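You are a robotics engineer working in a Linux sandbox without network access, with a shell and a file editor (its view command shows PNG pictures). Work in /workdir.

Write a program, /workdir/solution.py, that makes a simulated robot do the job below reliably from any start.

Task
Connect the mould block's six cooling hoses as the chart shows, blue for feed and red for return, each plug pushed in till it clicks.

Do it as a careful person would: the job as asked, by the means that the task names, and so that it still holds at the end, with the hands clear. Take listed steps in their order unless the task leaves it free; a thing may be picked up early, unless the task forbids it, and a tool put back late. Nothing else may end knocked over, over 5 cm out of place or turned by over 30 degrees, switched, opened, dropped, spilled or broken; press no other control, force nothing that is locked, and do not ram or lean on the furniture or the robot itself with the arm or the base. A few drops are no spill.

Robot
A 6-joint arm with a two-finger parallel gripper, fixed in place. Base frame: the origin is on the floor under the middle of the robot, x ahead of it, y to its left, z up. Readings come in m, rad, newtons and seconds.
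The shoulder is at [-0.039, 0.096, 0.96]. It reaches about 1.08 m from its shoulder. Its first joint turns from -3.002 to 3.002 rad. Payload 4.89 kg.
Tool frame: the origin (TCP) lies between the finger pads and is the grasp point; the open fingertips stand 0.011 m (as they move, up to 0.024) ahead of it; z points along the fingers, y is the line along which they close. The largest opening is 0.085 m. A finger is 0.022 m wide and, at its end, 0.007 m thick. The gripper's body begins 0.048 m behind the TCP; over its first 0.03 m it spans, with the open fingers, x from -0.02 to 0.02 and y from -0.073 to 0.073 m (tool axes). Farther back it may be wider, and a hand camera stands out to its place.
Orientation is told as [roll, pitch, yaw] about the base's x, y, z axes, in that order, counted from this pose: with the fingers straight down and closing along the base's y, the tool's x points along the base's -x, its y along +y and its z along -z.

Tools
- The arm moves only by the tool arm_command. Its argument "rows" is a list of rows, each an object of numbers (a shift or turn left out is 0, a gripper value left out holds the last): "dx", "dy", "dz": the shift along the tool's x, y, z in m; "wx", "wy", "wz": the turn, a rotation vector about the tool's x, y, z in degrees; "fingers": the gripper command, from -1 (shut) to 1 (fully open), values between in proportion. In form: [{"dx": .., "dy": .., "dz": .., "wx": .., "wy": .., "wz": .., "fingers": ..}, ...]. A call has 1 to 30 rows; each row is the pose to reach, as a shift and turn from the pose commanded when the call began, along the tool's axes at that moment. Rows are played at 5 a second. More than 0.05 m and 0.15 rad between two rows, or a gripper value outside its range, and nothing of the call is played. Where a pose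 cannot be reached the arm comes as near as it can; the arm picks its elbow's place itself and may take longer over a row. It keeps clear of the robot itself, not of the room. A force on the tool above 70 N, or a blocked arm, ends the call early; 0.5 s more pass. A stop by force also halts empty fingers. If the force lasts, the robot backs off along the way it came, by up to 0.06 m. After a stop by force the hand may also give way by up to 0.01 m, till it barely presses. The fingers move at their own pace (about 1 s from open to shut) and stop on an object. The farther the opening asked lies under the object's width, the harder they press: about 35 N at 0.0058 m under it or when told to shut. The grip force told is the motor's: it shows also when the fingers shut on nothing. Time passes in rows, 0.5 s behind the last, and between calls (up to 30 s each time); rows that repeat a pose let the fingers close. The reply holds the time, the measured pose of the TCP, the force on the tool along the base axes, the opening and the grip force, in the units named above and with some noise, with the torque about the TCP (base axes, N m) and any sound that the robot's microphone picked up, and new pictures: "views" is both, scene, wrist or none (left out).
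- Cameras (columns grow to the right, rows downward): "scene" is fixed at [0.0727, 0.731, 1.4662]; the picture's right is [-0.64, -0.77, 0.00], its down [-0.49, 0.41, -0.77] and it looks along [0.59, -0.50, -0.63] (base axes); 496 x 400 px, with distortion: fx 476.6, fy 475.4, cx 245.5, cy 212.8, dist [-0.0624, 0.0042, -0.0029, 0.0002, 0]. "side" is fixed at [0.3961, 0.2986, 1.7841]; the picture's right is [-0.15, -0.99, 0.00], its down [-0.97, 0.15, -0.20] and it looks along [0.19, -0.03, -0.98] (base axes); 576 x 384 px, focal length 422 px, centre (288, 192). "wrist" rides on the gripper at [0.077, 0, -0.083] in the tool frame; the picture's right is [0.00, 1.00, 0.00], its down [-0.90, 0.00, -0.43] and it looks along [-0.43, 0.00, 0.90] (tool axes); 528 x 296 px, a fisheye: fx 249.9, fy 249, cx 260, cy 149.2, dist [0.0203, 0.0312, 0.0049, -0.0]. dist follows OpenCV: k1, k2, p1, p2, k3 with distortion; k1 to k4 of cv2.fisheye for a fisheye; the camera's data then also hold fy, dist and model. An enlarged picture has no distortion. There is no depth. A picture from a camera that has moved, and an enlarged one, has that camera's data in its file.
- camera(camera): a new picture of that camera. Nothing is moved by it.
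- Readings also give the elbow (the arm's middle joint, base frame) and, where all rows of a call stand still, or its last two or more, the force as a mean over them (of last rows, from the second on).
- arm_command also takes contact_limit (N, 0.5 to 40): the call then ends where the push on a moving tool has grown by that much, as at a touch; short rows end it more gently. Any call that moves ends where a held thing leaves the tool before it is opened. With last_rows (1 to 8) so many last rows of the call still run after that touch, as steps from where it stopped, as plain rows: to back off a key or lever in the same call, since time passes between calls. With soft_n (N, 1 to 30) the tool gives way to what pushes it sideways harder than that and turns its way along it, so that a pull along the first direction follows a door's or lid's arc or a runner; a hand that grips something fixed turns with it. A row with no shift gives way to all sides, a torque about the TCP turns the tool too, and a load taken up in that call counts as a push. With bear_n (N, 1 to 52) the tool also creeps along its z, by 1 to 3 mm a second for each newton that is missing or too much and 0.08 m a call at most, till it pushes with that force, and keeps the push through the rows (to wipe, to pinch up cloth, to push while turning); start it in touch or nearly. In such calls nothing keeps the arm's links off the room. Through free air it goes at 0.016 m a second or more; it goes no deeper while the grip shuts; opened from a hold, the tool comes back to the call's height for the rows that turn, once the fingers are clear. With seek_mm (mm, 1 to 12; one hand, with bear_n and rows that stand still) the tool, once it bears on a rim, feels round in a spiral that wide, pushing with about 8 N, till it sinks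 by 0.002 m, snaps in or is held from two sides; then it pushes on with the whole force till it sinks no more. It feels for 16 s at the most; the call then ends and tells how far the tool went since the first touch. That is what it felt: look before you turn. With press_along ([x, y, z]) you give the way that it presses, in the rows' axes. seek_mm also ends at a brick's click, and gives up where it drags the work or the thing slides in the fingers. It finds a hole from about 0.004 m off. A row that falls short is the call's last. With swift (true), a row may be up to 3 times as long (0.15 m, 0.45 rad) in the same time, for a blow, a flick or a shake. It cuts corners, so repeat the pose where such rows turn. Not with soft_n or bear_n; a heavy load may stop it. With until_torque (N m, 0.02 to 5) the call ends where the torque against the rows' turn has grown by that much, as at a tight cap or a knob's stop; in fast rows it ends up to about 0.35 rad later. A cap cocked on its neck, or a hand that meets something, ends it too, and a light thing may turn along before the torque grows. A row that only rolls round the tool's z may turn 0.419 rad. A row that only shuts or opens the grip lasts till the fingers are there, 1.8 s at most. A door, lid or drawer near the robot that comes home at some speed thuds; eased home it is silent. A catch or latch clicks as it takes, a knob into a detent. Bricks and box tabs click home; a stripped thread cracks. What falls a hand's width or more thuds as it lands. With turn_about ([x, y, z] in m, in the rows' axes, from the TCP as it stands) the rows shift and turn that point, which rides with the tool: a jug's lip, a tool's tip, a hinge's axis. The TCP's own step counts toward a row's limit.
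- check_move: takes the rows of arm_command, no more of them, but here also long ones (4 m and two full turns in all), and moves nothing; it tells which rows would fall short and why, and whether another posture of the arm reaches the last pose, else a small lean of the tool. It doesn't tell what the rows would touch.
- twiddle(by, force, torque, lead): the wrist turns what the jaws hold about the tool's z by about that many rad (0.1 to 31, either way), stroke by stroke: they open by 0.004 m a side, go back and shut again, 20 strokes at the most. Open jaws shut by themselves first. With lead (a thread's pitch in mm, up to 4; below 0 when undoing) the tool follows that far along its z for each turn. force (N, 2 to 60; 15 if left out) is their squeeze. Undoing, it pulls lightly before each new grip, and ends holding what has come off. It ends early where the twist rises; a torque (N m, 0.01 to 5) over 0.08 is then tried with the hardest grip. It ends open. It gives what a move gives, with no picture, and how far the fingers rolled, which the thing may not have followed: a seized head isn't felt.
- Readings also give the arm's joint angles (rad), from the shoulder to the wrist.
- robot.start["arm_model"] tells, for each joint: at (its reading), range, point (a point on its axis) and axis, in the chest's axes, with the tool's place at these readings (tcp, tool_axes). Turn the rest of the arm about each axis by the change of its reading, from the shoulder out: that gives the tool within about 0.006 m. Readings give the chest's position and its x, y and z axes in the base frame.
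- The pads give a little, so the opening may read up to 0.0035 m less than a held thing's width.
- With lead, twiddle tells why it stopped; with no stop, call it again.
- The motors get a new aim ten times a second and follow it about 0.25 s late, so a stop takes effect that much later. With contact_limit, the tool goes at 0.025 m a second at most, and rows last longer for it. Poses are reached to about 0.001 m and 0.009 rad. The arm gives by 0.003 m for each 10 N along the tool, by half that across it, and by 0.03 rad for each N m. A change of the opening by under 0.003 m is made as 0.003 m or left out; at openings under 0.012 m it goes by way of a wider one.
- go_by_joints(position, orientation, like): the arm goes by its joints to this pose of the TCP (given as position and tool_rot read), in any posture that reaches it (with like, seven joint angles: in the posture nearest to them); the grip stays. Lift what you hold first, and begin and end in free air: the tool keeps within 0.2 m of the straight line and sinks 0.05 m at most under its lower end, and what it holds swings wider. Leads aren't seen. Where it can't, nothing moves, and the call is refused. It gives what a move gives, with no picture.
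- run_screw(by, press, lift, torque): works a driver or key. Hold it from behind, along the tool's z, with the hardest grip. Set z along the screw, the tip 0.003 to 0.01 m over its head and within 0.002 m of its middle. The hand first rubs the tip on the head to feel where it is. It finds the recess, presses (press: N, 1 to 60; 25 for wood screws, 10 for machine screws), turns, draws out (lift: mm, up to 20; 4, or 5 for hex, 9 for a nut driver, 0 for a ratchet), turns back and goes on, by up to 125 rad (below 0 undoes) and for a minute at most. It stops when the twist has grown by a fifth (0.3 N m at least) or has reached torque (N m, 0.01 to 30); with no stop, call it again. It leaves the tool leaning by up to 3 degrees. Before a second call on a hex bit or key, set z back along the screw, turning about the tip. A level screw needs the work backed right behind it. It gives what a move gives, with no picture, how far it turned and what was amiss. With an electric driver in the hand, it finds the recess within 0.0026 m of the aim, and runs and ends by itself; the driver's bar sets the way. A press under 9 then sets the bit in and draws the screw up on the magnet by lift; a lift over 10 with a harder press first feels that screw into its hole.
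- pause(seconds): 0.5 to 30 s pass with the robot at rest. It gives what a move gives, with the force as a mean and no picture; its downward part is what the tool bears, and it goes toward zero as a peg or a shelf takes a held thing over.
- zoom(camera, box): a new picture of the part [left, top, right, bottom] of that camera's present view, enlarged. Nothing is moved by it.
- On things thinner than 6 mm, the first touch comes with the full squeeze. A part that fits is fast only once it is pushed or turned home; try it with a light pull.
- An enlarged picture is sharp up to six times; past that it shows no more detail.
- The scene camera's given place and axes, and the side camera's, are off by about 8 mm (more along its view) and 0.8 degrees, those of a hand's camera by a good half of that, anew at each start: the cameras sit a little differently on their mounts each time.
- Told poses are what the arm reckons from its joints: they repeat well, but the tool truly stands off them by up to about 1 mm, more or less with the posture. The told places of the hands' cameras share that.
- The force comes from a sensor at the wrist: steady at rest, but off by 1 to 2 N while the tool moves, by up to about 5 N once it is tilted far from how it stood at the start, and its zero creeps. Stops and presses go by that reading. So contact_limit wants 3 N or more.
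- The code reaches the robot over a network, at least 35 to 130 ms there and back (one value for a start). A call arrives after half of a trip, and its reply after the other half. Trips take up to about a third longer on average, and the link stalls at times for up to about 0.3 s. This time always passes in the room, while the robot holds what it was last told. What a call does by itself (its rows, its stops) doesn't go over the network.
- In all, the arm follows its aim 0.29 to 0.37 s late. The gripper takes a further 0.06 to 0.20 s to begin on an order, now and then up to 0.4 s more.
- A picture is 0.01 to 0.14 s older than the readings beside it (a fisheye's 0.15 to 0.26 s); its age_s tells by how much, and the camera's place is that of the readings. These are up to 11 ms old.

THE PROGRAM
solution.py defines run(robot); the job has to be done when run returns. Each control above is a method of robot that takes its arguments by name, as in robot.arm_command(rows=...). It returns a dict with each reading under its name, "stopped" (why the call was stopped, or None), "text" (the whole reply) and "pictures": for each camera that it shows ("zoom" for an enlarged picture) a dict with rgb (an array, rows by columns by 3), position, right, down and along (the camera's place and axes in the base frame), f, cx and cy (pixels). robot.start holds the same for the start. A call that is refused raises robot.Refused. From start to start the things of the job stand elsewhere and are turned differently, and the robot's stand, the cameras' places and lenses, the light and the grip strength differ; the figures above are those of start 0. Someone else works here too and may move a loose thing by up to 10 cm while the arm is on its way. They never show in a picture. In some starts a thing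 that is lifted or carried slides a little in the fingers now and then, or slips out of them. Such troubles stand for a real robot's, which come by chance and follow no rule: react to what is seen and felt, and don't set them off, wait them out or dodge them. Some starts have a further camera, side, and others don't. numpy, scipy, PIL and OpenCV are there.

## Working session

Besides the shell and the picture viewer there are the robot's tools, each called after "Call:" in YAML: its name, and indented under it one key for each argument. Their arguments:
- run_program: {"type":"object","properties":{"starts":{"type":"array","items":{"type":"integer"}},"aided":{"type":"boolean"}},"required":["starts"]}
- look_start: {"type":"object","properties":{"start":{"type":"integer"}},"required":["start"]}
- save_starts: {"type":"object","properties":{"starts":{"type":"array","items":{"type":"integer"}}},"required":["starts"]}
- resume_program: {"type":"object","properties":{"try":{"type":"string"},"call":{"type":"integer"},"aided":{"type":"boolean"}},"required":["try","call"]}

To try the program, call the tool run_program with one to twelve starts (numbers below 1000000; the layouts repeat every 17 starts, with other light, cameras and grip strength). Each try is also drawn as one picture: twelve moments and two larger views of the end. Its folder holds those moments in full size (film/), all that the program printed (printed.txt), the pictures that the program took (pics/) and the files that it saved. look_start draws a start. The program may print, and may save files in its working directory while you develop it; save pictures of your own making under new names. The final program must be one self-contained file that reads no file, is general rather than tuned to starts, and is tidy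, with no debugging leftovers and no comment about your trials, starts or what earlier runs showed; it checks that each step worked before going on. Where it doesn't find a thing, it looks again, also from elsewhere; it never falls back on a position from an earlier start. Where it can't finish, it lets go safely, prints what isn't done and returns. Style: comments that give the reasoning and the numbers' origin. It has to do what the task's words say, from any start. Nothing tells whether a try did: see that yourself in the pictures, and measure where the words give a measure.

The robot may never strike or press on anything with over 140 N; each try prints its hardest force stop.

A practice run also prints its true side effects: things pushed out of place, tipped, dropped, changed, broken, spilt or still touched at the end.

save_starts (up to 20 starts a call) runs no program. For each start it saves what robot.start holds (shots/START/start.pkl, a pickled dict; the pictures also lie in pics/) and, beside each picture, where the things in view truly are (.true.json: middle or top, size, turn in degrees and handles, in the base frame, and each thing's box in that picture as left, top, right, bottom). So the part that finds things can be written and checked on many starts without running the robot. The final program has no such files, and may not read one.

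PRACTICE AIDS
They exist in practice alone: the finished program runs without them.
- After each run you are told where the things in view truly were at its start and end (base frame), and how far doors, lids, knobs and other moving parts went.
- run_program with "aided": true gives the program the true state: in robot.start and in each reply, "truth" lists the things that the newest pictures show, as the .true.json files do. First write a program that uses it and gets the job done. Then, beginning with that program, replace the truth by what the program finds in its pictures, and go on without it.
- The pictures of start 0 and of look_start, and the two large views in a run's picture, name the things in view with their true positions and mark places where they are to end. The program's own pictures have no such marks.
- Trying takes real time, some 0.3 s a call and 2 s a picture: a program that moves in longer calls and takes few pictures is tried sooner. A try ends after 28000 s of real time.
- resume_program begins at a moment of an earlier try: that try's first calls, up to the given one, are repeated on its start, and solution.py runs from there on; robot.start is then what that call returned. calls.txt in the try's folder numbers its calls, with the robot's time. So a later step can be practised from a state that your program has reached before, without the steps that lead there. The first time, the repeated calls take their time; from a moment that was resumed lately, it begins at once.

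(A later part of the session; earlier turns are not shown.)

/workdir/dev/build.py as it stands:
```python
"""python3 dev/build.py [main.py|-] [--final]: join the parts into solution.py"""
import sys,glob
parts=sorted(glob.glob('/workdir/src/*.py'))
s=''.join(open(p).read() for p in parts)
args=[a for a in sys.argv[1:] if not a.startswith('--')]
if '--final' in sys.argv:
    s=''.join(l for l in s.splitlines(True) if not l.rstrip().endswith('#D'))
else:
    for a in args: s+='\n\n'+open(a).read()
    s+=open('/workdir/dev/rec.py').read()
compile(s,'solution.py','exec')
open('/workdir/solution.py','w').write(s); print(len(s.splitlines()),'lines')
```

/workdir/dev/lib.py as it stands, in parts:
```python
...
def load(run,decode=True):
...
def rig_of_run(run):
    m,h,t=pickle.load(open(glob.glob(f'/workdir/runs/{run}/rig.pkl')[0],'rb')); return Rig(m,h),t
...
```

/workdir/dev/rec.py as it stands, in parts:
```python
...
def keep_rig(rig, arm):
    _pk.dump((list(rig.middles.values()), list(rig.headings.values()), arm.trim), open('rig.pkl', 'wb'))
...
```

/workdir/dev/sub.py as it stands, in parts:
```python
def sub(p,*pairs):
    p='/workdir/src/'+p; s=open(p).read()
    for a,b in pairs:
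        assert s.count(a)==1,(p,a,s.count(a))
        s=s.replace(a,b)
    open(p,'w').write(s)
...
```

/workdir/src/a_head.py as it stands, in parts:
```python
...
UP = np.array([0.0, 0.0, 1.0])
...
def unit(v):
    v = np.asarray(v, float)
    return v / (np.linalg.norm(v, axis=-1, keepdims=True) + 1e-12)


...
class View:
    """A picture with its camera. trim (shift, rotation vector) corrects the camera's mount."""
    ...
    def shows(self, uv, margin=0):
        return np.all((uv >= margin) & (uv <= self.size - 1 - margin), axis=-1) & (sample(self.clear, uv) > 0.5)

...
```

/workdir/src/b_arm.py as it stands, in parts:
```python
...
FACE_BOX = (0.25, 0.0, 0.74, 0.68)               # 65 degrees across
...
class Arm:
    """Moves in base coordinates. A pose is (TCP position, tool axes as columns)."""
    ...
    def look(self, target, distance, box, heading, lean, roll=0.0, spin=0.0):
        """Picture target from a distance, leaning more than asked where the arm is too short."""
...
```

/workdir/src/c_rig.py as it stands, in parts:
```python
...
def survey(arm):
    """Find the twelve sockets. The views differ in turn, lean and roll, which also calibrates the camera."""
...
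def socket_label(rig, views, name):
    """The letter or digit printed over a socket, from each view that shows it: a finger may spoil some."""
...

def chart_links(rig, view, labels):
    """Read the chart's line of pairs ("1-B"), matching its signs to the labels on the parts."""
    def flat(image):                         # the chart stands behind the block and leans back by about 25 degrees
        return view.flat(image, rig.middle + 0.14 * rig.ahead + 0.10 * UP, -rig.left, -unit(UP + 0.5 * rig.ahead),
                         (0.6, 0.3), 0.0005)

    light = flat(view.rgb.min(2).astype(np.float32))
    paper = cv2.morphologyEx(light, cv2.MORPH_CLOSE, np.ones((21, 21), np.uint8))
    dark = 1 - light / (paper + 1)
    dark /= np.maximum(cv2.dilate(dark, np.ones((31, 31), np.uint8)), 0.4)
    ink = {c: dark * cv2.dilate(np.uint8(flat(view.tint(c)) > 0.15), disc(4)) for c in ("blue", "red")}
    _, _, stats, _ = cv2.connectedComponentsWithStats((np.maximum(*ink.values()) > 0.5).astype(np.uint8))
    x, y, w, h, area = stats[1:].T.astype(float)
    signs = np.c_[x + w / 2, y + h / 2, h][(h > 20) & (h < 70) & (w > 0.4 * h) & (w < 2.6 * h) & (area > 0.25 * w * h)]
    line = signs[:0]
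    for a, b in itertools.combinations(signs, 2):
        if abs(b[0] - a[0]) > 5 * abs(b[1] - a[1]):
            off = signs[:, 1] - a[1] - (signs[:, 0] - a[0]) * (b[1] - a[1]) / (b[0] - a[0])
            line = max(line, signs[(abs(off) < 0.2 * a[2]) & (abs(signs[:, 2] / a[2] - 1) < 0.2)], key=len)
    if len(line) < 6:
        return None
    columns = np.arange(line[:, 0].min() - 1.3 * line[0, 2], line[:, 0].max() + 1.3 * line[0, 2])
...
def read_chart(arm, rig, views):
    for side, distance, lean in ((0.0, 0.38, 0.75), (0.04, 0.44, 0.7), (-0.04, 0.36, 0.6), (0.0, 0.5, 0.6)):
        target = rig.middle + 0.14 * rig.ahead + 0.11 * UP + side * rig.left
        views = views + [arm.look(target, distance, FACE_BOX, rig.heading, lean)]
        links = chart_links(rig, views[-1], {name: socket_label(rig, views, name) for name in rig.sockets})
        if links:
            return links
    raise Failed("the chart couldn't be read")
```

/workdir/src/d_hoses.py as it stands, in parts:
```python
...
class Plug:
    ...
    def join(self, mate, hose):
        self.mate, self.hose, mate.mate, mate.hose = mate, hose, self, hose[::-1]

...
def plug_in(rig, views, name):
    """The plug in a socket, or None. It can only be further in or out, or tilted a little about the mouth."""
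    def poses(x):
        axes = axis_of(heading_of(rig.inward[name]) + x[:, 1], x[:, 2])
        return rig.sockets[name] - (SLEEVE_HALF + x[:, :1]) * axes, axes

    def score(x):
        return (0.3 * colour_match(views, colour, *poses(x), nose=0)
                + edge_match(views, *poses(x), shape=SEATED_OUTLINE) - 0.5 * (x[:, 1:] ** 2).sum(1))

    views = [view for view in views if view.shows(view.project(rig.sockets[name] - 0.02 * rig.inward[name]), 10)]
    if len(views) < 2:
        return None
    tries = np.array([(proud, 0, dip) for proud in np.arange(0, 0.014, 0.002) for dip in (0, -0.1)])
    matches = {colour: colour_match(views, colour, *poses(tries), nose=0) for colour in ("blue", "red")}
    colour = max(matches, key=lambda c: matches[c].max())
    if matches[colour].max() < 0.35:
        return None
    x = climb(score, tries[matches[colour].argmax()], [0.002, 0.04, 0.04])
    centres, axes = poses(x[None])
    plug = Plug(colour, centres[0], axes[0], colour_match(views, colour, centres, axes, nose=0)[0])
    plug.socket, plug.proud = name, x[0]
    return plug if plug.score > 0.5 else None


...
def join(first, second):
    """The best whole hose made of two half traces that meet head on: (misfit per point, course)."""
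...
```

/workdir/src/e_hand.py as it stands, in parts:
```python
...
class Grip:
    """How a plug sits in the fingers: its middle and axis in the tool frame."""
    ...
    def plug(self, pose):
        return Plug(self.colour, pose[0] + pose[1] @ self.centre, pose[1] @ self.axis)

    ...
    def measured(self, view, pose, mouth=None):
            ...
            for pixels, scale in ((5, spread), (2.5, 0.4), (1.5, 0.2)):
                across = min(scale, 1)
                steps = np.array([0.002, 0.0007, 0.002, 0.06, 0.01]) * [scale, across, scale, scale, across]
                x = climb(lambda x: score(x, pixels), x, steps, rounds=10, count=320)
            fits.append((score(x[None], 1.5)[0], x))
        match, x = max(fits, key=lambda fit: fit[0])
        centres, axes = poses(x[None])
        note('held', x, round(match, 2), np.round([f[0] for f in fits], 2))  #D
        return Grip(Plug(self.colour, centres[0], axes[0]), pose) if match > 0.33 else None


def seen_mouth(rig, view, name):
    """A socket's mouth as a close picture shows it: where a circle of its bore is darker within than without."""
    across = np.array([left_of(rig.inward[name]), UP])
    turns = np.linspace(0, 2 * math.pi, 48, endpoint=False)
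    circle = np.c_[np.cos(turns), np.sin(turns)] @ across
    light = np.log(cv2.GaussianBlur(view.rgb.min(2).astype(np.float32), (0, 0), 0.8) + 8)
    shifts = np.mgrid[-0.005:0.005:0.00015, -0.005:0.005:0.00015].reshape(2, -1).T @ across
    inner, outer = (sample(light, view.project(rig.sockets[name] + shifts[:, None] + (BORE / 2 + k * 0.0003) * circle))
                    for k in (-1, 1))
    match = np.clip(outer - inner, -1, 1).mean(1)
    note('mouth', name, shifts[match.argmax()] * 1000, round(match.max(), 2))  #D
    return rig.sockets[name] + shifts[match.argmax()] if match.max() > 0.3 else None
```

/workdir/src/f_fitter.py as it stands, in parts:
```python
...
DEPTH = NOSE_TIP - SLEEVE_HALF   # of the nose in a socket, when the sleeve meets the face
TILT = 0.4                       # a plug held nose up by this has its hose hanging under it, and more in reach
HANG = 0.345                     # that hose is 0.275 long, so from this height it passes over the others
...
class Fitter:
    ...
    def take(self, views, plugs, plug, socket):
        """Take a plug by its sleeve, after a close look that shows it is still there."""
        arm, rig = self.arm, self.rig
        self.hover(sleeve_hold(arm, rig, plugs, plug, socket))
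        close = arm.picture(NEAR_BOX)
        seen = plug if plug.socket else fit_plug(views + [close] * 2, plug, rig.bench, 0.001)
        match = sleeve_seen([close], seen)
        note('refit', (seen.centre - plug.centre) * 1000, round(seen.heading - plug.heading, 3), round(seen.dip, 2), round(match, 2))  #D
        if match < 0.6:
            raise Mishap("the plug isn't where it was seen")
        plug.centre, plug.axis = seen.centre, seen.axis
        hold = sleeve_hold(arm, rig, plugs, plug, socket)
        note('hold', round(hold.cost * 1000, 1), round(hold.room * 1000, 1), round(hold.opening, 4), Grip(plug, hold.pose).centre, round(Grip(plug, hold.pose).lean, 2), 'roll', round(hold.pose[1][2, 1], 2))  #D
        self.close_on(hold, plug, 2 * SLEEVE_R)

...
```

View /workdir/view/g.png

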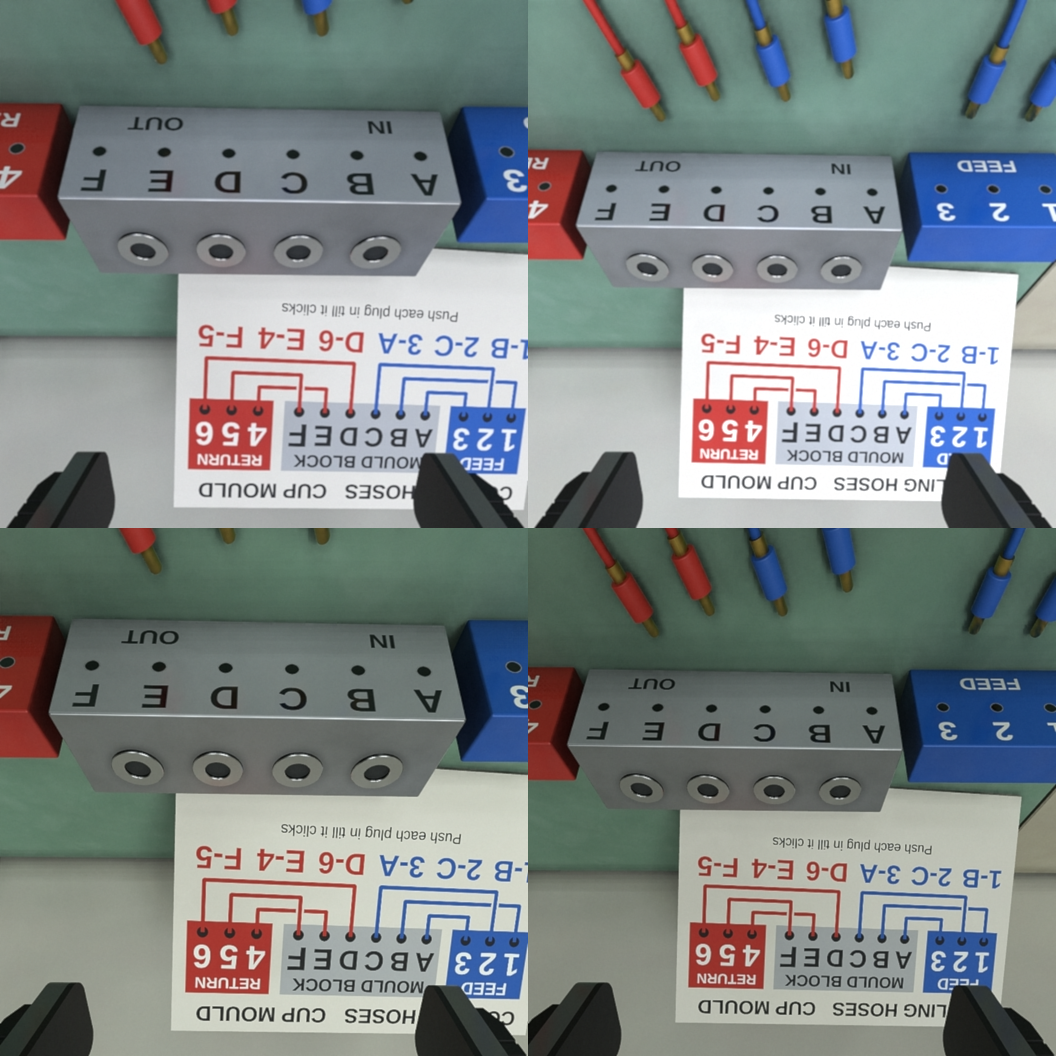

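```bash
cd /workdir && cat > /tmp/e.py <<'EOF'
exec(open('/workdir/dev/sub.py').read())
sub('c_rig.py',
('''def chart_links(rig, view, labels):
    """Read the chart's line of pairs ("1-B"), matching its signs to the labels on the parts."""
    def flat(image):                         # the chart stands behind the block and leans back by about 25 degrees
        return view.flat(image, rig.middle + 0.14 * rig.ahead + 0.10 * UP, -rig.left, -unit(UP + 0.5 * rig.ahead),
                         (0.6, 0.3), 0.0005)
''','''def chart_links(rig, view, middle, labels):
    """Read the chart's line of pairs ("1-B") near middle, matching its signs to the labels on the parts."""
    def flat(image):                         # the chart leans back by about 25 degrees
        return view.flat(image, middle, -rig.left, -unit(UP + 0.5 * rig.ahead), (0.6, 0.3), 0.0005)
'''),
('''    for side, distance, lean in ((0.0, 0.38, 0.75), (0.04, 0.44, 0.7), (-0.04, 0.36, 0.6), (0.0, 0.5, 0.6)):
''','''    """The chart stands behind the block, but may be off to either side by more than a picture shows."""
    for side, distance, lean in ((0.0, 0.38, 0.75), (0.04, 0.44, 0.7), (-0.04, 0.44, 0.7), (0.13, 0.42, 0.65),
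                                 (-0.13, 0.42, 0.65), (0.0, 0.36, 0.6), (0.0, 0.5, 0.6)):
'''),
('''        links = chart_links(rig, views[-1], {name''','''        links = chart_links(rig, views[-1], target, {name'''),
("    signs = np.c_[x + w / 2, y + h / 2, h][","    # Its signs are about 20 mm (40 px) high, and the line is the longest row of such blots of one height.\n    signs = np.c_[x + w / 2, y + h / 2, h]["))
sub('d_hoses.py',
("    return plug if plug.score > 0.5 else None\n","    return plug if plug.score > 0.5 else None        # one that is there matches by 0.7 and more\n"))
sub('e_hand.py',
("        return Grip(Plug(self.colour, centres[0], axes[0]), pose) if match > 0.33 else None\n",
 "        return Grip(Plug(self.colour, centres[0], axes[0]), pose) if match > 0.33 else None      # a plug gives 0.4 to 0.6\n".replace("      # a plug","  # a plug")),
("if match.max() > 0.3 else None\n","if match.max() > 0.3 else None    # a mouth gives 0.6 and more\n"))
sub('f_fitter.py',
("        if match < 0.6:\n","        if match < 0.6:                      # from so close, a sleeve gives 0.9 and more\n"))
EOF
python3 /tmp/e.py && cat > /tmp/t.py <<'EOF'
exec(open('/workdir/dev/lib.py').read())
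import collections
rec=[]
note=lambda *a: rec.append(a)
H=[]
for d in sorted(glob.glob('runs/02[0-6]_*/rig.pkl')):
    run=d.split('/')[1]
    if run[:3] in('022','023'): continue
    f=open(f'runs/{run}/log.pkl','rb'); Z=[]
    while True:
        n,name,a,o=pickle.load(f)
        if n>18: break
        if name=='zoom': P=o['pictures']['zoom']; P['rgb']=cv2.imdecode(P['rgb'],1); Z.append((n,P))
    rig,trim=rig_of_run(run)
    for N,side in ((16,0),(18,0.04)):
        views=[View(P,trim) for n,P in Z if n<=N]
        rec.clear()
        links=chart_links(rig,views[-1],rig.middle+0.14*rig.ahead+0.11*UP+side*rig.left,{n:socket_label(rig,views,n) for n in rig.sockets})
        if links: break
    print(run[4:],N,''.join(l.left+l.right for l in links or []),round(rec[-1][1],2) if rec else None,end=' | ')
EOF
python3 /tmp/t.py; echo; python3 dev/build.py --final && python3 dev/lint.py
```

```text
start18 16 1B2C3AD6E4F5 0.98 | start22 16 1B2C3AD6E4F5 0.98 | start26 16 1B2C3AD6E4F5 0.95 | start28 16 1B2C3AD6E4F5 0.94 | start29 16 1B2C3AD6E4F5 0.94 | start30 16 1B2C3AD6E4F5 0.96 | start31 16 1B2C3AD6E4F5 0.91 | start32 18 1B2C3AD6E4F5 0.95 | start33 16 1B2C3AD6E4F5 0.93 | start40 16 1B2C3AD6E4F5 0.97 | start39 16 1B2C3AD6E4F5 0.95 | start41 16 1B2C3AD6E4F5 0.97 | start47 16 1B2C3AD6E4F5 0.98 | start48 16 1B2C3AD6E4F5 0.91 | start50 16 1B2C3AD6E4F5 0.95 | start34 16 1B2C3AD6E4F5 0.96 | start36 16 1B2C3AD6E4F5 0.96 | start37 16 1B2C3AD6E4F5 0.93 | start38 16 1B2C3AD6E4F5 0.96 | start42 16 1B2C3AD6E4F5 0.98 | start44 16 1B2C3AD6E4F5 0.96 | start49 18 1B2C3AD6E4F5 0.94 | start57 16 1B2C3AD6E4F5 0.96 | start58 16 1B2C3AD6E4F5 0.97 | start64 16 1B2C3AD6E4F5 0.97 | start103 16 1B2C3AD6E4F5 0.96 | start105 16 1B2C3AD6E4F5 0.93 | start107 16 1B2C3AD6E4F5 0.95 | start109 16 1B2C3AD6E4F5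 0.89 | start111 16 1B2C3AD6E4F5 0.97 | start113 16 1B2C3AD6E4F5 0.97 | start114 16 1B2C3AD6E4F5 0.95 | start115 16 1B2C3AD6E4F5 0.95 | start116 16 1B2C3AD6E4F5 0.93 | start118 16 1B2C3AD6E4F5 0.95 | start0 16 1B2C3AD6E4F5 0.96 | start1 16 1B2C3AD6E4F5 0.98 | start11 16 1B2C3AD6E4F5 0.96 | start2 16 1B2C3AD6E4F5 0.96 | start4 16 1B2C3AD6E4F5 0.95 | start6 16 1B2C3AD6E4F5 0.93 | start8 16 1B2C3AD6E4F5 0.97 | start9 16 1B2C3AD6E4F5 0.97 | 
1663 lines
unused top ['run']
unused methods []
unused attrs set()
undefined ['stride']
leftovers []
0 long 0
```

```bash
cd /workdir && cat > dev/m_fallback.py <<'EOF'
class _Blind:
    def __init__(s, r):
        s.start = dict(r.start, pictures={'wrist': dict(r.start['pictures']['wrist'], rgb=np.zeros_like(r.start['pictures']['wrist']['rgb']))})
        s.Refused, s.zoom, s.arm_command = r.Refused, r.zoom, r.arm_command
def run(robot):
    arm = Arm(_Blind(robot))
    rig, views = survey(arm); keep_rig(rig, arm)
    print(REC.n, rig.middle, end=' ')
    for side, distance, lean in ((0.0, 0.38, 0.75), (0.04, 0.44, 0.7), (-0.04, 0.44, 0.7), (0.13, 0.42, 0.65), (-0.13, 0.42, 0.65), (0.0, 0.36, 0.6), (0.0, 0.5, 0.6)):
        target = rig.middle + 0.14 * rig.ahead + 0.11 * UP + side * rig.left
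        views = views + [arm.look(target, distance, FACE_BOX, rig.heading, lean)]
        links = chart_links(rig, views[-1], target, {name: socket_label(rig, views, name) for name in rig.sockets})
        print(''.join(l.left + l.right for l in links or []) or '-', arm.reading['stopped'] or '', end=' ')
EOF
python3 dev/build.py dev/m_fallback.py
```

```text
1740 lines
```

Call:
run_program:
  starts: [15,1,16,13]
  aided: true

```text
start 15: the program ran to its end; ended at 42 s after 32 calls; force stops 0; side effects: none; picture: runs/027_start15/film.png
truly, at the start (base frame, m): blue hose middle [0.588, 0.501, 0.747]; blue hose plug middle [0.627, 0.6, 0.755], turned 146.0 degrees; blue hose plug middle [0.668, 0.571, 0.749], turned 145.0 degrees; blue hose middle [0.641, 0.573, 0.745]; blue hose plug middle [0.745, 0.593, 0.748], turned 87.0 degrees; blue hose plug middle [0.743, 0.543, 0.748], turned 88.0 degrees; blue hose middle [0.626, 0.371, 0.745]; blue hose plug middle [0.714, 0.43, 0.748], turned 110.0 degrees; blue hose plug middle [0.732, 0.383, 0.748], turned 110.0 degrees; red hose middle [0.642, 0.272, 0.745]; red hose plug middle [0.731, 0.328, 0.748], turned 108.0 degrees; red hose plug middle [0.748, 0.281, 0.748], turned 109.0 degrees; red hose middle [0.58, 0.19, 0.745]; red hose plug middle [0.683, 0.199, 0.748], turned 82.0 degrees; red hose plug middle [0.682, 0.167, 0.748], turned 90.0 degrees; red hose middle [0.576, 0.091, 0.745]
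truly, at the end (base frame, m): blue hose middle [0.588, 0.501, 0.747]; blue hose plug middle [0.627, 0.6, 0.755], turned 146.0 degrees; blue hose plug middle [0.668, 0.571, 0.749], turned 145.0 degrees; blue hose middle [0.641, 0.573, 0.745]; blue hose plug middle [0.745, 0.593, 0.748], turned 87.0 degrees; blue hose plug middle [0.743, 0.543, 0.748], turned 88.0 degrees; blue hose middle [0.626, 0.371, 0.745]; blue hose plug middle [0.714, 0.43, 0.748], turned 110.0 degrees; blue hose plug middle [0.732, 0.383, 0.748], turned 110.0 degrees; red hose middle [0.642, 0.272, 0.745]; red hose plug middle [0.731, 0.328, 0.748], turned 108.0 degrees; red hose plug middle [0.748, 0.281, 0.748], turned 109.0 degrees; red hose middle [0.58, 0.19, 0.745]; red hose plug middle [0.683, 0.199, 0.748], turned 82.0 degrees; red hose plug middle [0.682, 0.167, 0.748], turned 90.0 degrees; red hose middle [0.576, 0.091, 0.745]
19 [0.8095 0.3542 0.7889] -  1B2C3AD6E4F5  -  1B2C3AD6E4F5  -  -  1B2C3AD6E4F5

start 1: the program ran to its end; ended at 39 s after 30 calls; force stops 0; side effects: none; picture: runs/027_start1/film.png
truly, at the start (base frame, m): blue hose middle [0.617, 0.415, 0.745]; blue hose plug middle [0.723, 0.411, 0.748], turned 74.0 degrees; blue hose plug middle [0.71, 0.363, 0.748], turned 75.0 degrees; blue hose middle [0.733, 0.319, 0.745]; blue hose plug middle [0.829, 0.366, 0.748], turned 103.0 degrees; blue hose plug middle [0.84, 0.318, 0.748], turned 103.0 degrees; blue hose middle [0.713, 0.185, 0.745]; blue hose plug middle [0.813, 0.223, 0.748], turned 97.0 degrees; blue hose plug middle [0.819, 0.174, 0.748], turned 98.0 degrees; red hose middle [0.73, 0.077, 0.745]; red hose plug middle [0.825, 0.123, 0.748], turned 102.0 degrees;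 red hose plug middle [0.836, 0.074, 0.748], turned 103.0 degrees; red hose middle [0.662, -0.016, 0.745]; red hose plug middle [0.76, 0.024, 0.748], turned 99.0 degrees; red hose plug middle [0.768, -0.025, 0.748], turned 99.0 degrees; red hose middle [0.663, -0.094, 0.745]
truly, at the end (base frame, m): blue hose middle [0.617, 0.415, 0.745]; blue hose plug middle [0.723, 0.411, 0.748], turned 74.0 degrees; blue hose plug middle [0.71, 0.363, 0.748], turned 75.0 degrees; blue hose middle [0.733, 0.319, 0.745]; blue hose plug middle [0.829, 0.366, 0.748], turned 103.0 degrees; blue hose plug middle [0.84, 0.318, 0.748], turned 103.0 degrees; blue hose middle [0.713, 0.185, 0.745]; blue hose plug middle [0.813, 0.223, 0.748], turned 97.0 degrees; blue hose plug middle [0.819, 0.174, 0.748], turned 98.0 degrees; red hose middle [0.73, 0.077, 0.745]; red hose plug middle [0.825, 0.123, 0.748], turned 102.0 degrees; red hose plug middle [0.836, 0.074, 0.748], turned 103.0 degrees; red hose middle [0.662, -0.016, 0.745]; red hose plug middle [0.76, 0.024, 0.748], turned 99.0 degrees; red hose plug middle [0.768, -0.025, 0.748], turned 99.0 degrees; red hose middle [0.663, -0.094, 0.745]
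17 [0.9157 0.1502 0.7894] 1B2C3AD6E4F5  1B2C3AD6E4F5  1B2C3AD6E4F5  -  1B2C3AD6E4F5  1B2C3AD6E4F5  1B2C3AD6E4F5

start 16: the program ran to its end; ended at 43 s after 32 calls; force stops 0; side effects: none; picture: runs/027_start16/film.png
truly, at the start (base frame, m): blue hose middle [0.571, 0.667, 0.745]; blue hose plug middle [0.678, 0.662, 0.748], turned 74.0 degrees; blue hose plug middle [0.664, 0.614, 0.748], turned 74.0 degrees; blue hose middle [0.557, 0.477, 0.745]; blue hose plug middle [0.647, 0.533, 0.748], turned 108.0 degrees; blue hose plug middle [0.663, 0.486, 0.748], turned 109.0 degrees; blue hose middle [0.617, 0.404, 0.745]; blue hose plug middle [0.722, 0.42, 0.748], turned 85.0 degrees; blue hose plug middle [0.718, 0.37, 0.748], turned 85.0 degrees; red hose middle [0.554, 0.286, 0.745]; red hose plug middle [0.647, 0.335, 0.748], turned 104.0 degrees; red hose plug middle [0.662, 0.287, 0.748], turned 104.0 degrees; red hose middle [0.514, 0.204, 0.745]; red hose plug middle [0.616, 0.223, 0.748], turned 87.0 degrees; red hose plug middle [0.618, 0.192, 0.748], turned 97.0 degrees; red hose middle [0.594, 0.039, 0.745]
truly, at the end (base frame, m): blue hose middle [0.571, 0.667, 0.745]; blue hose plug middle [0.678, 0.662, 0.748], turned 74.0 degrees; blue hose plug middle [0.664, 0.614, 0.748], turned 74.0 degrees; blue hose middle [0.557, 0.477, 0.745]; blue hose plug middle [0.647, 0.533, 0.748], turned 108.0 degrees; blue hose plug middle [0.663, 0.486, 0.748], turned 109.0 degrees; blue hose middle [0.617, 0.404, 0.745]; blue hose plug middle [0.722, 0.42, 0.748], turned 85.0 degrees; blue hose plug middle [0.718, 0.37, 0.748], turned 85.0 degrees; red hose middle [0.554, 0.286, 0.745]; red hose plug middle [0.647,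 0.335, 0.748], turned 104.0 degrees; red hose plug middle [0.662, 0.287, 0.748], turned 104.0 degrees; red hose middle [0.514, 0.204, 0.745]; red hose plug middle [0.616, 0.223, 0.748], turned 87.0 degrees; red hose plug middle [0.618, 0.192, 0.748], turned 97.0 degrees; red hose middle [0.594, 0.039, 0.745]
19 [0.7797 0.3601 0.789 ] 1B2C3AD6E4F5  1B2C3AD6E4F5  1B2C3AD6E4F5  1B2C3AD6E4F5  -  1B2C3AD6E4F5  1B2C3AD6E4F5

start 13: the program ran to its end; ended at 41 s after 32 calls; force stops 0; side effects: none; picture: runs/027_start13/film.png
truly, at the start (base frame, m): blue hose middle [0.473, 0.462, 0.745]; blue hose plug middle [0.571, 0.504, 0.748], turned 100.0 degrees; blue hose plug middle [0.579, 0.455, 0.748], turned 100.0 degrees; blue hose middle [0.464, 0.33, 0.748]; blue hose plug middle [0.559, 0.379, 0.749], turned 104.0 degrees; blue hose plug middle [0.57, 0.334, 0.748], turned 106.0 degrees; blue hose middle [0.489, 0.317, 0.754]; blue hose plug middle [0.519, 0.218, 0.749], turned -156.0 degrees; blue hose plug middle [0.495, 0.218, 0.75], turned 171.0 degrees; red hose middle [0.534, 0.154, 0.745]; red hose plug middle [0.635, 0.185, 0.748], turned 94.0 degrees; red hose plug middle [0.638, 0.135, 0.748], turned 94.0 degrees; red hose middle [0.472, 0.068, 0.745]; red hose plug middle [0.577, 0.079, 0.748], turned 83.0 degrees; red hose plug middle [0.571, 0.029, 0.748], turned 82.0 degrees; red hose middle [0.479, -0.023, 0.745]
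truly, at the end (base frame, m): blue hose middle [0.473, 0.462, 0.745]; blue hose plug middle [0.571, 0.504, 0.748], turned 100.0 degrees; blue hose plug middle [0.579, 0.455, 0.748], turned 100.0 degrees; blue hose middle [0.464, 0.33, 0.748]; blue hose plug middle [0.559, 0.379, 0.749], turned 104.0 degrees; blue hose plug middle [0.57, 0.334, 0.748], turned 106.0 degrees; blue hose middle [0.489, 0.317, 0.754]; blue hose plug middle [0.519, 0.218, 0.749], turned -156.0 degrees; blue hose plug middle [0.495, 0.218, 0.75], turned 171.0 degrees; red hose middle [0.534, 0.154, 0.745]; red hose plug middle [0.635, 0.185, 0.748], turned 94.0 degrees; red hose plug middle [0.638, 0.135, 0.748], turned 94.0 degrees; red hose middle [0.472, 0.068, 0.745]; red hose plug middle [0.577, 0.079, 0.748], turned 83.0 degrees; red hose plug middle [0.571, 0.029, 0.748], turned 82.0 degrees; red hose middle [0.479, -0.023, 0.745]
19 [0.7031 0.1955 0.7891] 1B2C3AD6E4F5  1B2C3AD6E4F5  1B2C3AD6E4F5  1B2C3AD6E4F5  -  1B2C3AD6E4F5  1B2C3AD6E4F5
```

```bash
cd /workdir && python3 dev/build.py --final && python3 dev/lint.py && cp solution.py dev/final_a.py && md5sum solution.py
```

```text
1663 lines
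unused top ['run']
unused methods []
unused attrs set()
undefined ['stride']
leftovers []
0 long 0
2471c0a73763224c3689bef0362b4385  solution.py
```

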